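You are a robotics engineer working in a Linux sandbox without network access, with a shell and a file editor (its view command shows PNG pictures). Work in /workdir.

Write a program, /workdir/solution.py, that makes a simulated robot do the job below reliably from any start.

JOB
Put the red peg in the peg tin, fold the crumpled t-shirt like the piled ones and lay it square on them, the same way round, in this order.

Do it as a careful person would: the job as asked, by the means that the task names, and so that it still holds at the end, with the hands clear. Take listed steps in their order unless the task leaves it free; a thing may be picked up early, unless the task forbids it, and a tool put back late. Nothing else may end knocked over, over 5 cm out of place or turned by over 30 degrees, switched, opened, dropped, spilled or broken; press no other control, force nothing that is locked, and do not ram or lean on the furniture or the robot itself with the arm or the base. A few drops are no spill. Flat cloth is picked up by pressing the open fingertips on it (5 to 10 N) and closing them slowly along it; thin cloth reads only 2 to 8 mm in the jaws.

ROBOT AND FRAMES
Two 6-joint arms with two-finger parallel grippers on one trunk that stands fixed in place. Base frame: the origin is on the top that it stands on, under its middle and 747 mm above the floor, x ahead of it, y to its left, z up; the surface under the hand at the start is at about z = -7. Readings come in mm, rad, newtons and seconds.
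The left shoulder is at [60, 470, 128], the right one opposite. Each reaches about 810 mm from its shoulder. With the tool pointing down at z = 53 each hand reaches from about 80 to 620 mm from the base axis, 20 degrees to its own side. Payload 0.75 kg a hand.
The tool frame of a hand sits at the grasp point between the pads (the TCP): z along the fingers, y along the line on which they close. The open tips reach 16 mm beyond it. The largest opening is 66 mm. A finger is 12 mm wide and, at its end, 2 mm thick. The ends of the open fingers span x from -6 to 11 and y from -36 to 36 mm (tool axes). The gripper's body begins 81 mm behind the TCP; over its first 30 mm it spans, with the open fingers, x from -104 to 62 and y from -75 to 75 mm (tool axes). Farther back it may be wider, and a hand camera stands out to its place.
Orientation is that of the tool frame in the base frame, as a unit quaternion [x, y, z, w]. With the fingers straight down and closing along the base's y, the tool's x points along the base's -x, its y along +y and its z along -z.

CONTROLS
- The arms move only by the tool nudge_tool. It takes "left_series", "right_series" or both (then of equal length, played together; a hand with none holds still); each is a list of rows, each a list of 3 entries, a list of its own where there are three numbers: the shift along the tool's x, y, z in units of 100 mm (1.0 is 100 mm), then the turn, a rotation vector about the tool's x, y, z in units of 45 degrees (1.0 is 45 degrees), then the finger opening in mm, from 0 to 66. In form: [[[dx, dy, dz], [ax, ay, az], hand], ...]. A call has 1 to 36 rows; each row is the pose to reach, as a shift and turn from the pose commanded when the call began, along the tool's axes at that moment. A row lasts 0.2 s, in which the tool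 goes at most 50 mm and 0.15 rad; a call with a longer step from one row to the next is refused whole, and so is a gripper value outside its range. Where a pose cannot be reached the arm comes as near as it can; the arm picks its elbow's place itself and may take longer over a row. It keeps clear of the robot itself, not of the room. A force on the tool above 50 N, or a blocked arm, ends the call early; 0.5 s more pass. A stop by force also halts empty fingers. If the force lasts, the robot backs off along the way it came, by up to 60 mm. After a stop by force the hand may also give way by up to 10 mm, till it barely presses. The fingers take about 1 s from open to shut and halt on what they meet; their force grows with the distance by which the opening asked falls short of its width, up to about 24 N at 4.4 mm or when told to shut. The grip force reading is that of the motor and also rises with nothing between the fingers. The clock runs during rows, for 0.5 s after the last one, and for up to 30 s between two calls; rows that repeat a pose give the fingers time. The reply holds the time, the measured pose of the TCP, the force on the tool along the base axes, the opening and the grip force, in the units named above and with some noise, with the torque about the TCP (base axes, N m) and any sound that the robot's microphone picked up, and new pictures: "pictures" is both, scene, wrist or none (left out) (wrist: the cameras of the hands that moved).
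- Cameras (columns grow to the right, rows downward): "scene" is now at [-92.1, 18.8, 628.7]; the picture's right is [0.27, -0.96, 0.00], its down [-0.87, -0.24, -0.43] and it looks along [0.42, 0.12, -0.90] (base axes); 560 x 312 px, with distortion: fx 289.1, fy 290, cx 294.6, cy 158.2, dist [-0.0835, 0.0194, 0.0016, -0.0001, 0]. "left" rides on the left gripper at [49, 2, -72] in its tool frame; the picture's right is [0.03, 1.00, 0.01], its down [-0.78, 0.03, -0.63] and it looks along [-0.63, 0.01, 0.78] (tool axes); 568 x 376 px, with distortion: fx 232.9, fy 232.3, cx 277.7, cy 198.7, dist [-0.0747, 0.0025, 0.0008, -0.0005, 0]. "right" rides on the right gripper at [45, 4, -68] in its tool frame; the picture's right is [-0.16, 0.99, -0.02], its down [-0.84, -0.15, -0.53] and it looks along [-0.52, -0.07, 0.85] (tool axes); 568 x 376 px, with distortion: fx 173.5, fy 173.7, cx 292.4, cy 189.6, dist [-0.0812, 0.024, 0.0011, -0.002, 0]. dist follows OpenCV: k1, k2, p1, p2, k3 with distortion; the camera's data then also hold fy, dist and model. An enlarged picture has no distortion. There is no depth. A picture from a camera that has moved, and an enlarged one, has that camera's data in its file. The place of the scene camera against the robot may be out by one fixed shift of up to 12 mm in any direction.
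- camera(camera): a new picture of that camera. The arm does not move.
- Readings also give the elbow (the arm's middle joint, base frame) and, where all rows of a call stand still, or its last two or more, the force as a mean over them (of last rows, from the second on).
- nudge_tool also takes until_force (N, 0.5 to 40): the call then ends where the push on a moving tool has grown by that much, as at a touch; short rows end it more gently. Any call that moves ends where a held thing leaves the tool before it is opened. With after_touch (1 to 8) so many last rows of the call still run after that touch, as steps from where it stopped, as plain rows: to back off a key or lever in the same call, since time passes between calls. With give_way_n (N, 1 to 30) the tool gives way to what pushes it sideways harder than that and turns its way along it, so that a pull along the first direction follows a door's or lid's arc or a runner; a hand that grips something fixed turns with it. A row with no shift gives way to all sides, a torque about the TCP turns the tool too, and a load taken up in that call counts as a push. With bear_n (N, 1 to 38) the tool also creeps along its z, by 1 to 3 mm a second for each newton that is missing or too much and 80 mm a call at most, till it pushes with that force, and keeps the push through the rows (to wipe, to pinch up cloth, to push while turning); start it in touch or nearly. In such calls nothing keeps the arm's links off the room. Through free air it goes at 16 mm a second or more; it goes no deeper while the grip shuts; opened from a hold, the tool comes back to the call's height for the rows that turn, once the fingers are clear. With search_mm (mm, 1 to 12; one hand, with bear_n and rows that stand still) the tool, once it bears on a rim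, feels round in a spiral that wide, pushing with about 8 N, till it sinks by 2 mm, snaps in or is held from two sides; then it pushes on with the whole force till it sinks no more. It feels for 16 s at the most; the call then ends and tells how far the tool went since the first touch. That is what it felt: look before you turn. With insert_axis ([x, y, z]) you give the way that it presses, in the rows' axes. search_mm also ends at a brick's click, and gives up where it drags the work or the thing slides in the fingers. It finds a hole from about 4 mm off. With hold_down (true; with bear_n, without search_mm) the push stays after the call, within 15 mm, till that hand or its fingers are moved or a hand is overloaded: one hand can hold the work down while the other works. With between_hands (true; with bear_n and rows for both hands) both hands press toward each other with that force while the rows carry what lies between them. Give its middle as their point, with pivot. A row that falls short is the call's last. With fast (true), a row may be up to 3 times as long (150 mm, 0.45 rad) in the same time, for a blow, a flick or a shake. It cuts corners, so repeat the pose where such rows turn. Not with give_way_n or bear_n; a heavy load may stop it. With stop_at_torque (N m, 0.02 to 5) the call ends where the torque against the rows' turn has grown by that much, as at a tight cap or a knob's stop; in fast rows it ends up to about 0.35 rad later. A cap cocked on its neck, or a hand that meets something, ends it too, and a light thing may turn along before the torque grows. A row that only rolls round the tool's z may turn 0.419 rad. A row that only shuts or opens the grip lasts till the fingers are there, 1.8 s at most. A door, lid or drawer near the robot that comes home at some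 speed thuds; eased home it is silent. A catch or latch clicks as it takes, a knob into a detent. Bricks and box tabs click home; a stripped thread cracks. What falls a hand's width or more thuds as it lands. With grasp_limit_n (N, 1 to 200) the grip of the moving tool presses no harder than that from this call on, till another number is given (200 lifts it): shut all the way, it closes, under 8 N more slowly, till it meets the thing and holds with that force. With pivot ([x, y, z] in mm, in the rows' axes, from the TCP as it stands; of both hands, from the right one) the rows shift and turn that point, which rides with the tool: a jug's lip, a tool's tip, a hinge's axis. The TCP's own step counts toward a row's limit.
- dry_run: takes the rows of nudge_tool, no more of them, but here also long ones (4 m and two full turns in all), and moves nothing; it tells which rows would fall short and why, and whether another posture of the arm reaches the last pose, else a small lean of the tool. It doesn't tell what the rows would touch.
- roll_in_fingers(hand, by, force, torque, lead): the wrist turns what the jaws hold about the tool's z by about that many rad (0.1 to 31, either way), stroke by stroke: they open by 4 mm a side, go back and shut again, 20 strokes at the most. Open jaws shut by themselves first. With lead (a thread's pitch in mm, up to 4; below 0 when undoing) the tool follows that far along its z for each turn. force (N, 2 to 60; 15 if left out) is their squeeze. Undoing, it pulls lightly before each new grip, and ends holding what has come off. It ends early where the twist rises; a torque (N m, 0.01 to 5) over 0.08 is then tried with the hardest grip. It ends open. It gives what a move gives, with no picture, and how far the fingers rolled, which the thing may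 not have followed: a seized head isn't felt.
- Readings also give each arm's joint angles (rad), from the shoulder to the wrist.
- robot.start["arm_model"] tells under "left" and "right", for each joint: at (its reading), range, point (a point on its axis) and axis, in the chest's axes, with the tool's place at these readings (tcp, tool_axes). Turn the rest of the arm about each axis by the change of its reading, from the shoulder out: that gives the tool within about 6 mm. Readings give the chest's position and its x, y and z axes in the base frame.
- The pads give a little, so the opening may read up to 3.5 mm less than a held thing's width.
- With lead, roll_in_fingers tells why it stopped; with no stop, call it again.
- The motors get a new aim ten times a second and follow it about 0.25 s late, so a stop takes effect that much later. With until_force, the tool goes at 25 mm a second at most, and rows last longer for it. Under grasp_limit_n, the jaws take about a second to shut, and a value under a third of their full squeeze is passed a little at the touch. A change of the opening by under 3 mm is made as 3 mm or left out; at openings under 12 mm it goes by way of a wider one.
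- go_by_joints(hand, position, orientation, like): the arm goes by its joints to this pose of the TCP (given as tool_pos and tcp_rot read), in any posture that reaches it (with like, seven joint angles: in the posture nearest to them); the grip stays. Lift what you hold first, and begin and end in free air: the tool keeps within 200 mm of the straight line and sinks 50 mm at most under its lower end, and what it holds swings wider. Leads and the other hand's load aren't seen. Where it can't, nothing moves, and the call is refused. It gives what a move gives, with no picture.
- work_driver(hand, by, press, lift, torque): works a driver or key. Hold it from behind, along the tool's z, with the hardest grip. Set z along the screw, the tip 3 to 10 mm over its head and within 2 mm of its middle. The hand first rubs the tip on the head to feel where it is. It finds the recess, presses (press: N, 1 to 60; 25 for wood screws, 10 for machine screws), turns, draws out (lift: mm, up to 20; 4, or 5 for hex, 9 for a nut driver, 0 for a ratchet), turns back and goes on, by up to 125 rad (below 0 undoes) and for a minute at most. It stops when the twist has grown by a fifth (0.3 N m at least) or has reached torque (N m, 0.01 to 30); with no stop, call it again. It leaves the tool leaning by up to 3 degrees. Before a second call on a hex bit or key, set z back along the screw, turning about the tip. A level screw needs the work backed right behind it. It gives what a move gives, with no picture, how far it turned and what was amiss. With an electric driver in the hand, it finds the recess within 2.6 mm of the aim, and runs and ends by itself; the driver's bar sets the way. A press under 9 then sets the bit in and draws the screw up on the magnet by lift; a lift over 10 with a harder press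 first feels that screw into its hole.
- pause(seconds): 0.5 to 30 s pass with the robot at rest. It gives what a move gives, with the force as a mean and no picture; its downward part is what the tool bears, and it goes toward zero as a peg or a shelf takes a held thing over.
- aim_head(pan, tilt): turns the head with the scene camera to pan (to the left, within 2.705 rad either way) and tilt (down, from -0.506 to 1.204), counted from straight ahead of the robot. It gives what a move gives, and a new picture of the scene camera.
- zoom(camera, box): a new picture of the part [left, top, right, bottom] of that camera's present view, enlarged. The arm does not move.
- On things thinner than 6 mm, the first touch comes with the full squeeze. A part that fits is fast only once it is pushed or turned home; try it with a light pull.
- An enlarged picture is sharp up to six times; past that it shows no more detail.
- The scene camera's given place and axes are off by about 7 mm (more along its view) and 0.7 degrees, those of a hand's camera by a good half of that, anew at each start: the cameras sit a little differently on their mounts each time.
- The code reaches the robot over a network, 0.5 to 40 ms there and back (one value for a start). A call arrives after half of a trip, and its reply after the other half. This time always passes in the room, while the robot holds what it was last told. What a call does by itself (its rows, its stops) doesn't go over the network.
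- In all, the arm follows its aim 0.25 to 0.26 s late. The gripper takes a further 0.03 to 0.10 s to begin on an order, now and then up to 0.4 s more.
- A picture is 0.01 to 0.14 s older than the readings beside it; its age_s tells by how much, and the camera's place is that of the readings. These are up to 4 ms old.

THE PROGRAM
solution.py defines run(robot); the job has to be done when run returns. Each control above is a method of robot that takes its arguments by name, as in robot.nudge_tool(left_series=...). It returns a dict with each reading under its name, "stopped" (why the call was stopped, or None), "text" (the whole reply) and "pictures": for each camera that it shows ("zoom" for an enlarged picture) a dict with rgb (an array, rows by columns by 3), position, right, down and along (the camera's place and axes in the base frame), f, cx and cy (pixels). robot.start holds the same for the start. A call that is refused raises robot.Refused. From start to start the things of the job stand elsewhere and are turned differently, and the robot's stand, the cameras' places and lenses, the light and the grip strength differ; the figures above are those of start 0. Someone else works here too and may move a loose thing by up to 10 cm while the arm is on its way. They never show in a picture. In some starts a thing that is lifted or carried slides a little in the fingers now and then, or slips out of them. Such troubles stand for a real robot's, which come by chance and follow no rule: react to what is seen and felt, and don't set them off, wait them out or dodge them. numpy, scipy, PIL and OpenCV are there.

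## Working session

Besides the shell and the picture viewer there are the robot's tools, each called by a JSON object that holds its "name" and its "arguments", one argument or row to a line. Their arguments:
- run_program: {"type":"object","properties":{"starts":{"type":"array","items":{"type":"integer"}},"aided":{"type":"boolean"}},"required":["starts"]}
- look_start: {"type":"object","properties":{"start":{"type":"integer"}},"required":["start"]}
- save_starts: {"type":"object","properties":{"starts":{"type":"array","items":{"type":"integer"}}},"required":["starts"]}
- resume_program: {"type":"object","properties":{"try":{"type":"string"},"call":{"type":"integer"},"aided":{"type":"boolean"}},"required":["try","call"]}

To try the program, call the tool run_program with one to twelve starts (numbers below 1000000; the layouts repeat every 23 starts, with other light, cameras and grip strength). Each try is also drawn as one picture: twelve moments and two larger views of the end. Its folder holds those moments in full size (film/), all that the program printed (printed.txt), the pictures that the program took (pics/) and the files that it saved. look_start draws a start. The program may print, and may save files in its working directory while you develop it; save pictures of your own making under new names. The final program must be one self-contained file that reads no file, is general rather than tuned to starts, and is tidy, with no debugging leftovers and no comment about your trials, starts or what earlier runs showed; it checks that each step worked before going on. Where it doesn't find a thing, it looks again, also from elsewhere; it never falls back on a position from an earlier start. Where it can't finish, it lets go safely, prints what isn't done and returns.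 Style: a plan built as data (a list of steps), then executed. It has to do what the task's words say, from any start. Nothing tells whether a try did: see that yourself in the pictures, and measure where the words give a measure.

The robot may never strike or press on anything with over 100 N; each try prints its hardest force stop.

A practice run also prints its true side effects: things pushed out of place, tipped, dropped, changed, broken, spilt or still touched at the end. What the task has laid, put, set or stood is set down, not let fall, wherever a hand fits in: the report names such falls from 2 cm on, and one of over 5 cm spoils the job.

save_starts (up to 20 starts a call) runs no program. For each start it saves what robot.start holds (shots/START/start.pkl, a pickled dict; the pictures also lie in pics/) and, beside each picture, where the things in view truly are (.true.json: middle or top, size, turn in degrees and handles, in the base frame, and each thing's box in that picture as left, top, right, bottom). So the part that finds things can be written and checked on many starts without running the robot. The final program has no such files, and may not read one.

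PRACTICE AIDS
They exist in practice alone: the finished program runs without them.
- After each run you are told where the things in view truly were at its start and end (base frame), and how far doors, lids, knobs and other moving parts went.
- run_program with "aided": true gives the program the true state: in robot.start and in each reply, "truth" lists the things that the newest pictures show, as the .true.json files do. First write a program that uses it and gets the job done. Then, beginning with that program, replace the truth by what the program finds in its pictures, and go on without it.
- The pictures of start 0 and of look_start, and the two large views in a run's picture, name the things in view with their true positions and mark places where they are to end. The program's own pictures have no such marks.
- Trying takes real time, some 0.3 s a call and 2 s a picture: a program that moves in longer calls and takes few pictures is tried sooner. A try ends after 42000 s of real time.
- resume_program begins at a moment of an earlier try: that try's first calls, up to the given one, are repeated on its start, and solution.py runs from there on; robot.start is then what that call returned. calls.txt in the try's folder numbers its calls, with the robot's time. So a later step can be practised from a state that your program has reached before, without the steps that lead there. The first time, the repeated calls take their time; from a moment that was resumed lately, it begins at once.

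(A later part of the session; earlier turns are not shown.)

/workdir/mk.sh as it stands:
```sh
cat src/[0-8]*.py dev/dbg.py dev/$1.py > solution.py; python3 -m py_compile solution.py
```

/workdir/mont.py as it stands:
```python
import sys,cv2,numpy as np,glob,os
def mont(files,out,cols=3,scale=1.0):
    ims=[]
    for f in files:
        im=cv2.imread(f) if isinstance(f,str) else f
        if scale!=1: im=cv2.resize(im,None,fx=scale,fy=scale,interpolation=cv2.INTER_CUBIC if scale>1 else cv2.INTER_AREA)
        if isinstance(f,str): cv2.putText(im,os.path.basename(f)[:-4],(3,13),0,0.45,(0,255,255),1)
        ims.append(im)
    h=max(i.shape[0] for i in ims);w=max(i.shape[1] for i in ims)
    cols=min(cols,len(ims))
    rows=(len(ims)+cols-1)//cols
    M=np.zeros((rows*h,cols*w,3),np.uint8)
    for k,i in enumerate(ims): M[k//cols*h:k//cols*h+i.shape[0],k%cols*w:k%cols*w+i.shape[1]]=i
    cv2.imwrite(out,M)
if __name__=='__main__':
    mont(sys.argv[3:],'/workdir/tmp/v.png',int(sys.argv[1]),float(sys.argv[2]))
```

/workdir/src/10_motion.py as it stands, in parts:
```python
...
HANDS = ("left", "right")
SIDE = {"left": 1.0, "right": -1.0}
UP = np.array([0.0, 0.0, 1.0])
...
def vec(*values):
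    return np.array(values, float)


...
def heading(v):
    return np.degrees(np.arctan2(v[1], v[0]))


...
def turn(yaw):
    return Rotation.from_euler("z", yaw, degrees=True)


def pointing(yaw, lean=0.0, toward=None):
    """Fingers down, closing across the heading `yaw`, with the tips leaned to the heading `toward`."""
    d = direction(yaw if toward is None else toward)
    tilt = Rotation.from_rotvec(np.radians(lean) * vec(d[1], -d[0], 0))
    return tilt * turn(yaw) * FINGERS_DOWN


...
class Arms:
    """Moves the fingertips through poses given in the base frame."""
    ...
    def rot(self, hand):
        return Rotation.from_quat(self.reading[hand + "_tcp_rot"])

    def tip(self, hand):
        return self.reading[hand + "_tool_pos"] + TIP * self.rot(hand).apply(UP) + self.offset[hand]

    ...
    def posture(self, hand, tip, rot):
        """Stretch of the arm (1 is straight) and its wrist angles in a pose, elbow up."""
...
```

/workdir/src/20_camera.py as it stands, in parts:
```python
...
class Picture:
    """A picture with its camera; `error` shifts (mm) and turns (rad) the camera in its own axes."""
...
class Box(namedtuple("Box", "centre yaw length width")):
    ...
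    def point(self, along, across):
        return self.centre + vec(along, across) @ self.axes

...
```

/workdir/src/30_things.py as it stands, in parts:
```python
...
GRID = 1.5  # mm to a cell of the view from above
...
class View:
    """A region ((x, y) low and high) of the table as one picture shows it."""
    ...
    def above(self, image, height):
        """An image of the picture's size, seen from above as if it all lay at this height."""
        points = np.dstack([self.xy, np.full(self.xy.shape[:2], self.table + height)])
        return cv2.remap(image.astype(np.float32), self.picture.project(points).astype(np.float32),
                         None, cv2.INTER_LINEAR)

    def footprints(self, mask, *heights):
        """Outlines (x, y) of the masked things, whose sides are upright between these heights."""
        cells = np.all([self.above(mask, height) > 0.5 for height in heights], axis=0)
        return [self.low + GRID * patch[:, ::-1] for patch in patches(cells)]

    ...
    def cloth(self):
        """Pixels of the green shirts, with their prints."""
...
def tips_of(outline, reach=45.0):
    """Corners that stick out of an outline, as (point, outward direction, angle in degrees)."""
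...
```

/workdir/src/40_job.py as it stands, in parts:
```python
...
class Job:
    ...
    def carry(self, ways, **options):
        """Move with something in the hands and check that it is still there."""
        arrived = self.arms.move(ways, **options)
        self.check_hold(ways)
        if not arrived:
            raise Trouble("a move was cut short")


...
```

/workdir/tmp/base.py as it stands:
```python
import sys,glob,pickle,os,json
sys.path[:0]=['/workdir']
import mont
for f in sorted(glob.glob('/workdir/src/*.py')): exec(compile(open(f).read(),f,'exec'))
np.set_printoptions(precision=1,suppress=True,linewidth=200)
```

View /workdir/tmp/v2.png

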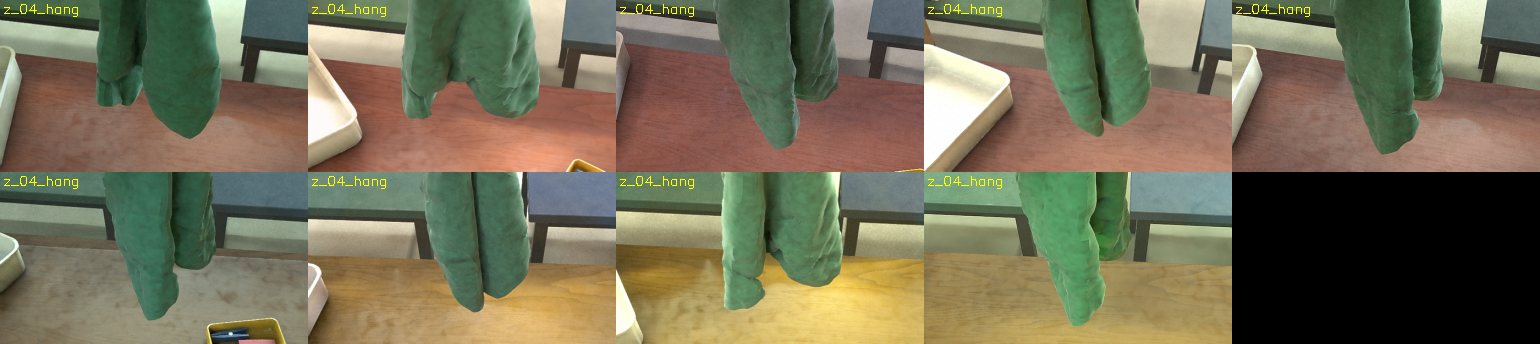

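View /workdir/tmp/v.png

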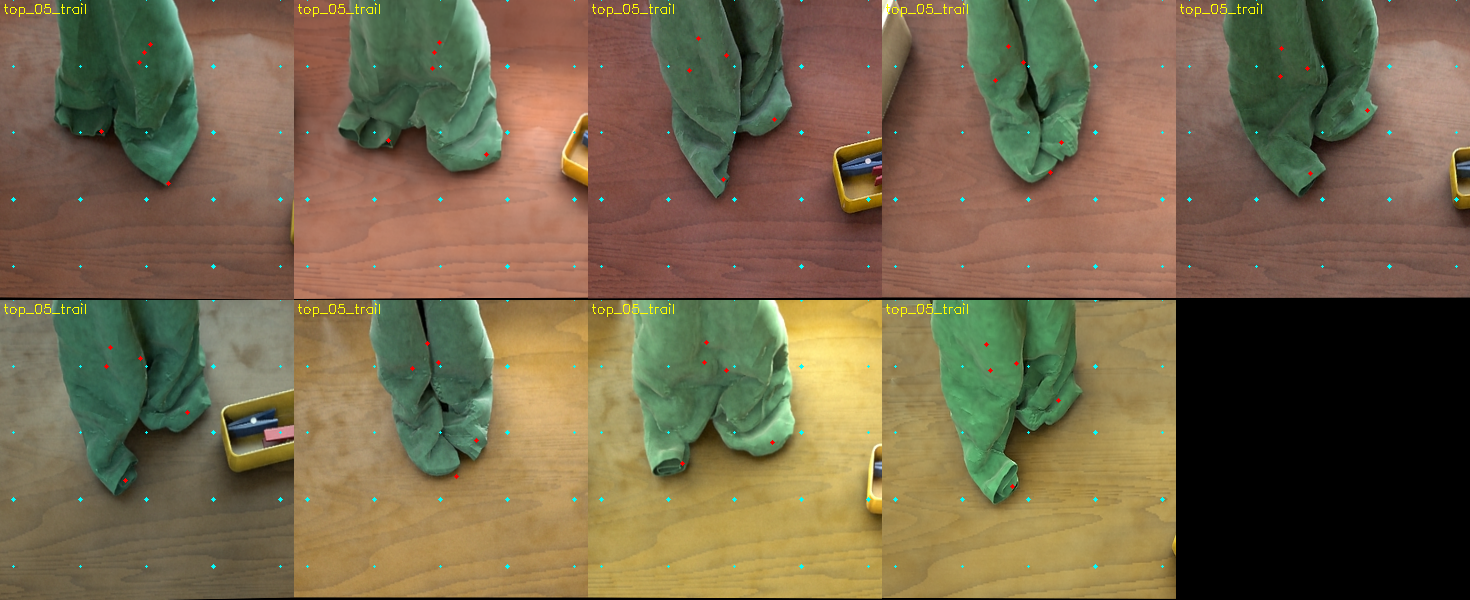

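```bash
cd /workdir; for s in 0 1 4 12 13 16 18 19; do grep -h "^#\(36\|37\|41\|42\|53\) " runs/038_start$s/log.txt | cut -d' ' -f4- | tr '\n' '|'; echo; done; cat > tmp/v5.py <<'EOF'
exec(open('tmp/base.py').read())
def load(f):
    (d,reg),T,st=pickle.load(open(f,'rb'));J=st[0]
    return View(Picture(d,J['camera_error']),reg,J['table']),T,st
EOF
cat tmp/v5.py | tail -3 >> tmp/base.py; cat > tmp/v5.py <<'EOF'
exec(open('tmp/base.py').read())
for f in sorted(glob.glob('runs/038*/k_05*')):
    v,T,st=load(f);o=v.footprints(v.cloth(),8)[0];m=v.above(v.cloth(),8)>.5;oc=np.array(T['green t-shirt']['own_corners'])[:,:2]
    print(f[5:17],round(st[0]['table']-T['peg tin']['centre'][2]+T['peg tin']['size'][2]/2,1),[(t.point.astype(int).tolist(),'S' if np.linalg.norm(t.point-oc[2])<np.linalg.norm(t.point-oc[1]) else 'H',int(t.angle),int(heading(t.outward)),[int((m&(np.linalg.norm(v.xy-t.point,axis=2)<r)).sum()*GRID**2/r) for r in(50,70)]) for t in tips_of(o,60) if t.point[0]<470])
EOF
python3 tmp/v5.py
```

```text
r[102 -33  -3] o46.1 F[0 0 3] |r[102 -34  -5] o14.9 F[-1 -4  2] |r[ 257 -200   38] o14.9 F[1 0 3] |r[ 257 -199   24] o14.9 F[0 1 4] |l[176 118  -4] o4.3 F[-2  0 11] |
r[275  66   6] o46.3 F[1 4 8] |r[274  65   4] o14.9 F[0 1 4] |r[ 328 -167   46] o14.9 F[1 1 4] |r[ 329 -167   27] o14.8 F[1 2 4] |l[130  77   2] o4.7 F[0 1 6] |
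r[289 103  -6] o46.1 F[ 0 -1  8] |r[286 105  -5] o15.1 F[2 4 7] |r[ 305 -178   37] o15.1 F[0 2 4] |r[ 305 -179   26] o15.1 F[1 1 4] |l[259 157  -4] o3.6 F[0 0 9] |
r[116   7  -1] o45.8 F[0 1 3] |r[115   6  -2] o15.7 F[-1 -3  2] |r[ 330 -141   41] o15.7 F[0 1 3] |r[ 330 -141   22] o15.7 F[1 2 4] |l[212  89   6] o2.4 F[0 0 7] |
r[321 -13  -2] o46.9 F[2 3 7] |r[316 -13  -3] o15.8 F[-1  0  8] |r[ 233 -288   38] o15.8 F[0 0 4] |r[ 233 -289   26] o15.8 F[-1  1  3] |l[276 108   4] o2.6 F[0 0 6] |
r[383 115   3] o46.2 F[-2 -1  7] |r[379 121   2] o15.0 F[-2 -3  5] |r[ 322 -172   45] o14.7 F[2 1 4] |r[ 323 -172   26] o14.7 F[2 2 3] |l[263 111   3] o4.2 F[ 0 -5  9] |
r[125  28  -9] o46.5 F[1 1 6] |r[125  21  -9] o15.8 F[ 0 -6 11] |r[ 391 -101   33] o15.8 F[1 1 3] |r[ 391 -101   11] o15.8 F[-1 -1  6] |l[187 118  -4] o2.6 F[ 2 -2  6] |
r[253 -27  -4] o46.3 F[2 1 4] |r[253 -27  -5] o14.8 F[-1 -3  3] |r[ 303 -229   37] o14.8 F[0 1 2] |r[ 303 -229   23] o14.8 F[1 0 3] |l[152 102  -1] o3.1 F[0 0 8] |
038_start0/k -0.8 [([319, 70], 'H', 91, -168, [43, 57]), ([411, 229], 'S', 112, 126, [56, 73]), ([404, 156], 'S', 118, -30, [109, 148])]
038_start1/k 0.8 [([394, 246], 'S', 92, 113, [49, 62]), ([359, 12], 'H', 104, -122, [53, 69]), ([340, 85], 'H', 117, 158, [59, 77]), ([373, 199], 'S', 120, -173, [61, 77])]
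038_start12/ 1.4 [([301, 127], 'S', 55, -169, [32, 39]), ([414, 29], 'H', 114, -126, [64, 78])]
038_start13/ 0.7 [([324, 99], 'S', 99, 177, [52, 67])]
038_start16/ -0.6 [([301, 132], 'S', 87, -176, [42, 53]), ([337, 99], 'S', 110, -105, [53, 79]), ([412, 30], 'H', 112, -111, [59, 77])]
038_start18/ 0.1 [([304, 144], 'S', 70, -171, [42, 50]), ([435, 7], 'H', 119, -108, [56, 76]), ([397, 57], 'H', 124, -172, [61, 82])]
038_start19/ 1.5 [([333, 103], 'S', 94, -167, [56, 74]), ([379, 32], 'H', 112, -144, [59, 84])]
038_start4/k -1.5 [([331, 211], 'S', 82, 162, [48, 56]), ([375, 29], 'H', 112, -139, [64, 78])]
038_start6/k -0.8 [([292, 145], 'S', 75, -171, [45, 52]), ([331, 117], 'S', 116, -98, [59, 69]), ([411, 70], 'H', 124, -173, [66, 91]), ([444, 33], 'H', 125, -111, [64, 84])]
```

```bash
cd /workdir; ls runs/035_start0/top* runs/030_start0/top* runs/022_start0/top* runs/016_start0/top*; python3 mont.py 5 0.72 runs/016_start0/top* runs/035_start0/top* runs/022_start0/top* runs/030_start0/top*; sed -n '/^def run/,$p' runs/022_start0/solution.py;  sed -n '/^def run/,$p' runs/018_start0/solution.py
```

```text
runs/016_start0/top_01_sleevelay.png
runs/016_start0/top_02_laid.png
runs/022_start0/top_01_held.png
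runs/022_start0/top_02_half.png
runs/030_start0/top_01_pinch.png
runs/030_start0/top_02_pile.png
runs/035_start0/top_01_pinch.png
runs/035_start0/top_02_drag.png
runs/035_start0/top_03_right.png
runs/035_start0/top_04_pinch.png
runs/035_start0/top_05_strip.png
def run(robot):
    prep(robot);A=Arms(robot)
    kw=dict(box=[165,55,415,235],x=(620,80),y=(340,-100),s=1)
    P={'left':(574,206),'right':(572,52)};Q={'left':(190,208),'right':(190,46)}
    R0={h:A.leaning(h,at(P[h],60)).rot for h in HANDS}
    R1={'left':EP('left',20,5),'right':EP('right',20,35)}
    pinch(A,{h:(P[h],R0[h]) for h in HANDS},opening=36)
    A.move({h:arc(P[h],Q[h],R0[h],R1[h],175,40,n=8) for h in HANDS})
    A.move({h:Way(at(Q[h],TZ+20)-A.lag(h)) for h in HANDS});say(A,'folded');shot(A,'held',**kw)
    A.grip(HANDS,24);park(A);shot(A,'half',**kw)
def run(robot):
    prep(robot);A=Arms(robot);cy=122
    def fold(h,p,q,name,op=30,height=0.85):
        s=SIDE[h]
        R0=level(A,h,p,0,0);R1=A.leaning(h,at(q,40),yaw=0).rot
        pinch(A,{h:(p,R0)},opening=op);robot.camera(camera=h)
        A.move({h:arc(p,q,R0,R1,height*abs(p[1]-q[1])/2,14)});say(A,'folded')
        A.grip([h],30);park(A,[h]);shot(A,name,box=[165,55,395,215],x=(620,100),y=(340,-100),s=1)
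    fold('left',(250,cy+190),(252,cy+22),'Lsleeve',36)
    fold('right',(250,cy-196),(252,cy-16),'Rsleeve',36)
    c=shirt(A.reading)['own_corners'][0]
    fold('left',(c[0]-6,c[1]-5),(560,cy+48),'Lhem')
    c=shirt(A.reading)['own_corners'][1]
    fold('right',(c[0]-6,c[1]+5),(560,cy-48),'Rhem')
```

View /workdir/tmp/v.png

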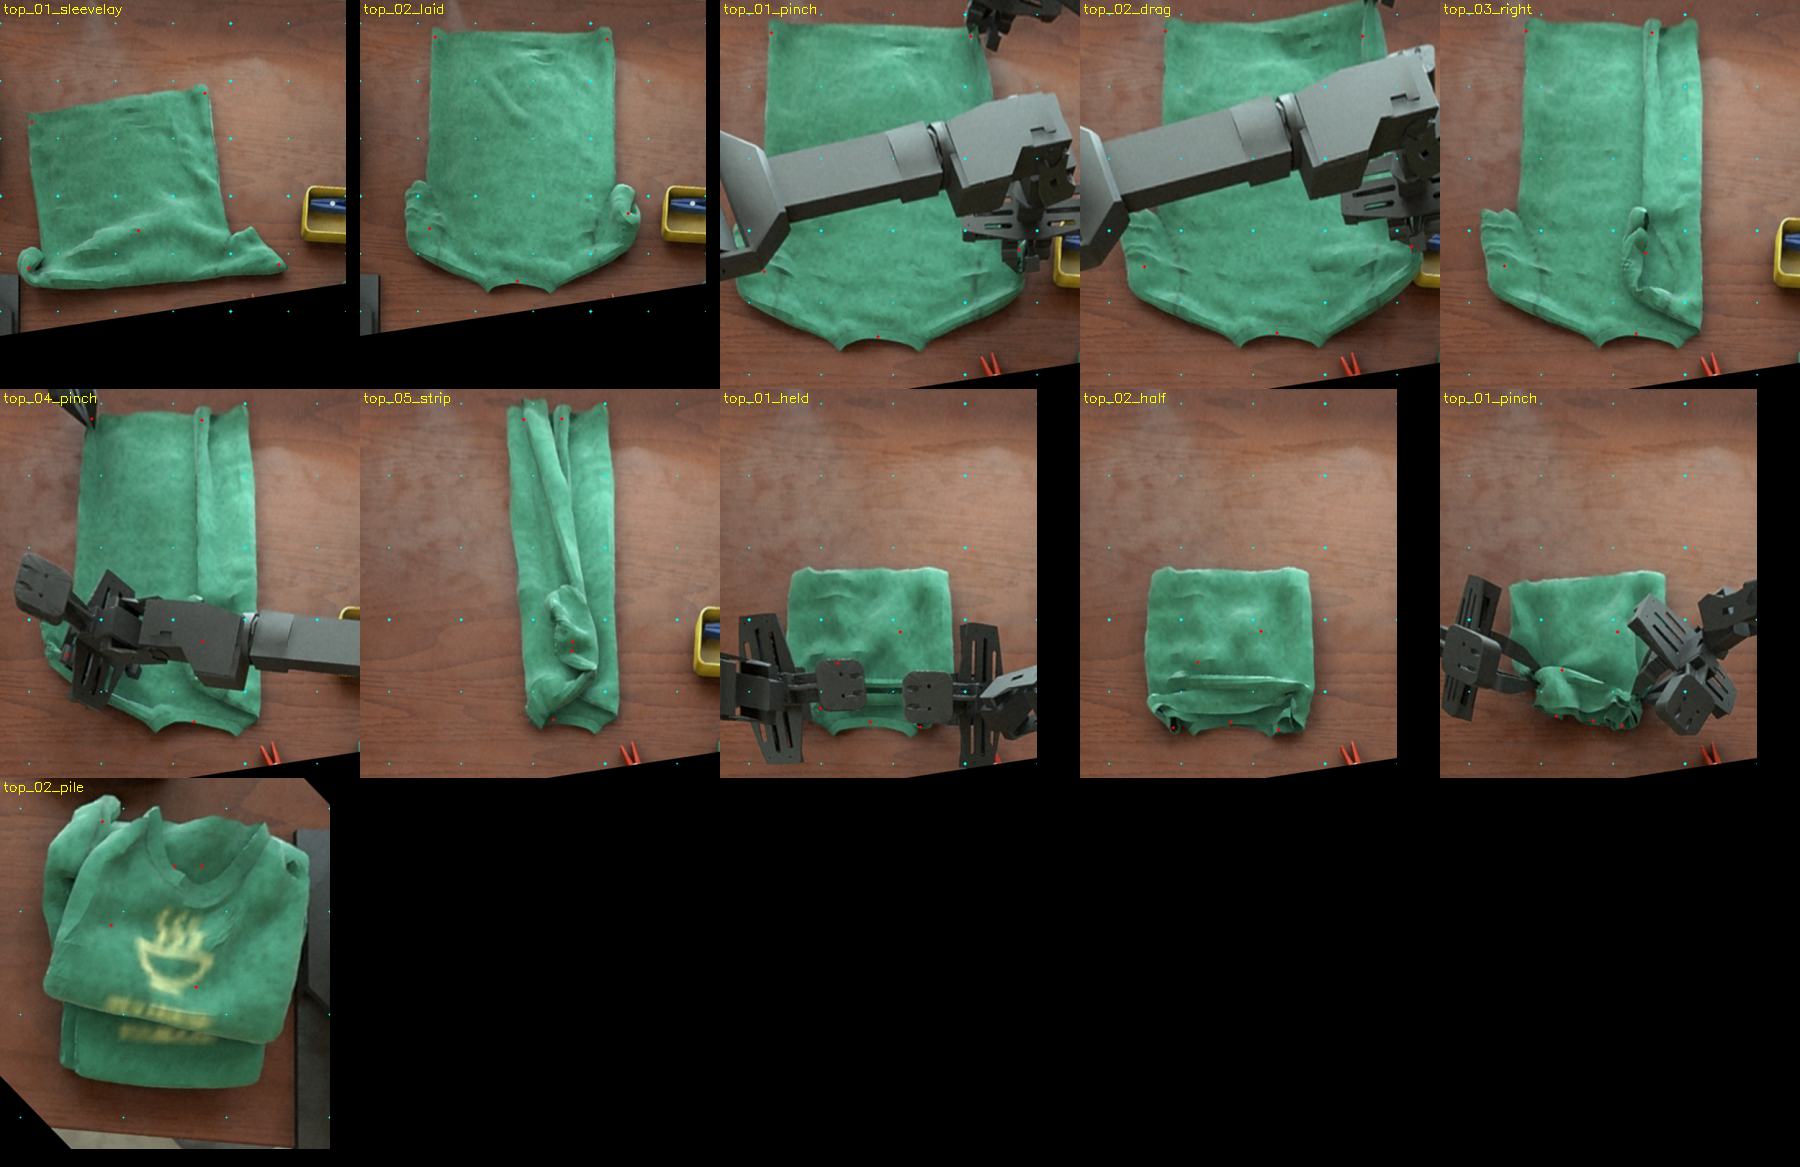

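```bash
cd /workdir
cat > tmp/p.py <<'EOF'
exec(open('tmp/base.py').read())
class R0: start=pickle.load(open('shots/0/start.pkl','rb'))
A=Arms(R0)
if __name__=='__main__': print(R0.start['arm_model']['right']['range'],R0.start['arm_model']['left']['range'],R0.start['right_joint angles'],np.round(A.posture('right',A.tip('right'),A.rot('right')),3).tolist())
def sg(hand,slant,lean,flip,yaw=0): return pointing(yaw-SIDE[hand]*(90-slant),lean)*turn(SIDE[hand]*(flip-90))
def show(h,L):
    for p,R in L:
        q=A.posture(h,vec(*p),R);w=vec(*p)-215.7*R.apply(UP)-A.shoulder[h]
        blk=vec(*p)+R.apply([-90,0,-125])
        print(h[0],p,'str %.2f roll %.2f bend %.2f spin %.2f'%q,'wrist r %.0f az %.0f z %.0f'%(np.hypot(*w[:2]),heading(w),w[2]),'block',blk.round(),'y',R.apply([0,1,0]).round(1))
if __name__=='__main__':
  for h in HANDS:
    s=SIDE[h];c=45
    show(h,[((520,c+s*95,20),sg(h,0,40,180)),((610,c+s*80,45),sg(h,25,45,170)),((540,c+s*80,160),sg(h,5,35,125)),((420,c+s*80,190),sg(h,5,25,90)),((300,c+s*80,150),sg(h,25,25,45)),((235,c+s*80,45),sg(h,40,38,5)),((235,c+s*80,20),sg(h,40,40,0)),((270,c+s*75,130),sg(h,35,35,35)),((350,c+s*75,250),sg(h,10,30,80))])
    for px,py in ((36,-235),(-18,-229),(56,-254),(100,-200)):
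        y=py+s*75;print()
        show(h,[((px-115,y,250),sg(h,-40,60,120) if s>0 else sg(h,-65,40,140)),((px-20,y,170),sg(h,-35,58,140) if s>0 else sg(h,-60,42,155)),((px+62,y,60),sg(h,-30,50,175) if s>0 else sg(h,-50,42,175))])
EOF
python3 tmp/p.py
```

```text
[[-3.05433, 3.05433], [-1.81514, 1.22173], [0.0, 0.0], [0.03491, 3.10669], [-3.05433, 3.05433], [-1.8326, 2.19911], [-3.05433, 3.05433]] [[-3.05433, 3.05433], [-1.81514, 1.22173], [0.0, 0.0], [0.03491, 3.10669], [-3.05433, 3.05433], [-1.8326, 2.19911], [-3.05433, 3.05433]] [0.916, 0.353, 0.0, 0.984, 0.002, 1.827, 0.908] [0.924, 0.0, 1.829, 0.909]
l (520, 140.0, 20) str 0.83 roll -0.81 bend 0.96 spin -3.09 wrist r 498 az -23 z 57 block [430. 220. 116.] y [ 0.  -0.8  0.6]
l (610, 125.0, 45) str 0.88 roll -0.79 bend 0.73 spin 2.61 wrist r 528 az -23 z 70 block [497. 158. 144.] y [ 0.5 -0.6  0.7]
l (540, 125.0, 160) str 0.92 roll -0.55 bend 1.26 spin 1.74 wrist r 519 az -25 z 209 block [488. 132. 305.] y [ 0.9 -0.4  0.3]
l (420, 125.0, 190) str 0.83 roll -0.35 bend 1.24 spin 0.93 wrist r 434 az -36 z 258 block [423.  96. 341.] y [1.  0.1 0. ]
l (300, 125.0, 150) str 0.65 roll -0.12 bend 0.86 spin -0.51 wrist r 331 az -52 z 218 block [360. 147. 290.] y [ 0.4  0.9 -0.3]
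l (235, 125.0, 45) str 0.45 roll 0.99 bend 0.25 spin -2.74 wrist r 259 az -70 z 87 block [258. 237. 148.] y [-0.4  0.7 -0.6]
l (235, 125.0, 20) str 0.43 roll 1.67 bend 0.22 spin 2.77 wrist r 254 az -70 z 57 block [252. 244. 116.] y [-0.5  0.6 -0.6]
l (270, 120.0, 130) str 0.55 roll 0.11 bend 0.53 spin -1.14 wrist r 285 az -61 z 179 block [314. 186. 262.] y [ 0.1  0.9 -0.5]
l (350, 120.0, 250) str 0.79 roll -0.34 bend 1.20 spin 0.55 wrist r 365 az -42 z 309 block [368. 109. 403.] y [ 0.9  0.3 -0.1]

l (-79, -160.0, 250) str 0.89 roll -0.84 bend 0.79 spin 1.56 wrist r 487 az -92 z 230 block [-69. -78. 380.] y [ 0.5 -0.7  0.4]
l (16, -160.0, 170) str 0.84 roll -1.03 bend 0.73 spin 2.21 wrist r 484 az -83 z 156 block [  3. -59. 285.] y [ 0.3 -0.7  0.6]
l (98, -160.0, 60) str 0.84 roll -1.00 bend 0.68 spin 2.92 wrist r 501 az -76 z 71 block [ 66. -37. 146.] y [-0.2 -0.6  0.8]

l (-133, -154.0, 250) str 0.89 roll -0.77 bend 0.71 spin 1.45 wrist r 486 az -99 z 230 block [-123.  -72.  380.] y [ 0.5 -0.7  0.4]
l (-38, -154.0, 170) str 0.82 roll -1.01 bend 0.63 spin 2.15 wrist r 474 az -89 z 156 block [-51. -53. 285.] y [ 0.3 -0.7  0.6]
l (44, -154.0, 60) str 0.81 roll -1.03 bend 0.58 spin 2.90 wrist r 485 az -82 z 71 block [ 12. -31. 146.] y [-0.2 -0.6  0.8]

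l (-59, -179.0, 250) str 0.92 roll -0.83 bend 0.85 spin 1.55 wrist r 506 az -90 z 230 block [-49. -97. 380.] y [ 0.5 -0.7  0.4]
l (36, -179.0, 170) str 0.87 roll -0.99 bend 0.79 spin 2.17 wrist r 505 az -81 z 156 block [ 23. -78. 285.] y [ 0.3 -0.7  0.6]
l (118, -179.0, 60) str 0.87 roll -0.94 bend 0.74 spin 2.85 wrist r 525 az -74 z 71 block [ 86. -56. 146.] y [-0.2 -0.6  0.8]

l (-15, -125.0, 250) str 0.84 roll -0.96 bend 0.85 spin 1.76 wrist r 454 az -84 z 230 block [ -5. -43. 380.] y [ 0.5 -0.7  0.4]
l (80, -125.0, 170) str 0.81 roll -1.10 bend 0.83 spin 2.37 wrist r 462 az -74 z 156 block [ 67. -24. 285.] y [ 0.3 -0.7  0.6]
l (162, -125.0, 60) str 0.81 roll -1.05 bend 0.78 spin 3.06 wrist r 488 az -68 z 71 block [130.  -2. 146.] y [-0.2 -0.6  0.8]
r (520, -50.0, 20) str 0.90 roll 0.74 bend 0.95 spin -2.96 wrist r 539 az 31 z 57 block [ 430. -130.  116.] y [-0.  -0.8 -0.6]
r (610, -35.0, 45) str 0.95 roll 0.60 bend 0.76 spin -2.30 wrist r 569 az 31 z 70 block [497. -68. 144.] y [-0.5 -0.6 -0.7]
r (540, -35.0, 160) str 0.99 roll 0.47 bend 1.40 spin -1.49 wrist r 563 az 34 z 209 block [488. -42. 305.] y [-0.9 -0.4 -0.3]
r (420, -35.0, 190) str 0.92 roll 0.29 bend 1.31 spin -0.74 wrist r 492 az 44 z 258 block [423.  -6. 341.] y [-1.   0.1  0. ]
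r (300, -35.0, 150) str 0.76 roll 0.04 bend 0.91 spin 0.68 wrist r 406 az 60 z 218 block [360. -57. 290.] y [-0.4  0.9  0.3]
r (235, -35.0, 45) str 0.59 roll -0.84 bend 0.36 spin 2.64 wrist r 345 az 75 z 87 block [ 258. -147.  148.] y [0.4 0.7 0.6]
r (235, -35.0, 20) str 0.57 roll -1.21 bend 0.30 spin 3.11 wrist r 340 az 75 z 57 block [ 252. -154.  116.] y [0.5 0.6 0.6]
r (270, -30.0, 130) str 0.67 roll -0.23 bend 0.59 spin 1.33 wrist r 366 az 68 z 179 block [314. -96. 262.] y [-0.1  0.9  0.5]
r (350, -30.0, 250) str 0.87 roll 0.26 bend 1.22 spin -0.36 wrist r 430 az 51 z 309 block [368. -19. 403.] y [-0.9  0.3  0.1]

r (-79, -310.0, 250) str 0.50 roll 0.59 bend 1.36 spin -1.89 wrist r 102 az 97 z 287 block [ -75. -388.  383.] y [ 0.3 -0.8 -0.5]
r (16, -310.0, 170) str 0.39 roll 0.71 bend 1.60 spin -2.97 wrist r 120 az 47 z 202 block [  23. -408.  288.] y [ 0.4 -0.7 -0.6]
r (98, -310.0, 60) str 0.31 roll 0.69 bend 1.26 spin 2.41 wrist r 163 az 24 z 92 block [ 100. -429.  158.] y [ 0.5 -0.5 -0.7]

r (-133, -304.0, 250) str 0.52 roll 0.40 bend 1.10 spin -1.52 wrist r 127 az 122 z 287 block [-129. -382.  383.] y [ 0.3 -0.8 -0.5]
r (-38, -304.0, 170) str 0.37 roll 0.73 bend 1.34 spin -2.59 wrist r 98 az 74 z 202 block [ -31. -402.  288.] y [ 0.4 -0.7 -0.6]
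r (44, -304.0, 60) str 0.25 roll 0.78 bend 1.19 spin 2.59 wrist r 120 az 38 z 92 block [  46. -423.  158.] y [ 0.5 -0.5 -0.7]

r (-59, -329.0, 250) str 0.49 roll 0.65 bend 1.52 spin -2.03 wrist r 83 az 85 z 287 block [ -55. -407.  383.] y [ 0.3 -0.8 -0.5]
r (36, -329.0, 170) str 0.39 roll 0.66 bend 1.73 spin 3.13 wrist r 122 az 34 z 202 block [  43. -427.  288.] y [ 0.4 -0.7 -0.6]
r (118, -329.0, 60) str 0.33 roll 0.61 bend 1.31 spin 2.31 wrist r 175 az 16 z 92 block [ 120. -448.  158.] y [ 0.5 -0.5 -0.7]

r (-15, -275.0, 250) str 0.53 roll 0.70 bend 1.58 spin -2.33 wrist r 146 az 70 z 287 block [ -11. -353.  383.] y [ 0.3 -0.8 -0.5]
r (80, -275.0, 170) str 0.46 roll 0.68 bend 1.57 spin 3.13 wrist r 190 az 40 z 202 block [  87. -373.  288.] y [ 0.4 -0.7 -0.6]
r (162, -275.0, 60) str 0.42 roll 0.70 bend 1.23 spin 2.41 wrist r 236 az 26 z 92 block [ 164. -394.  158.] y [ 0.5 -0.5 -0.7]
```

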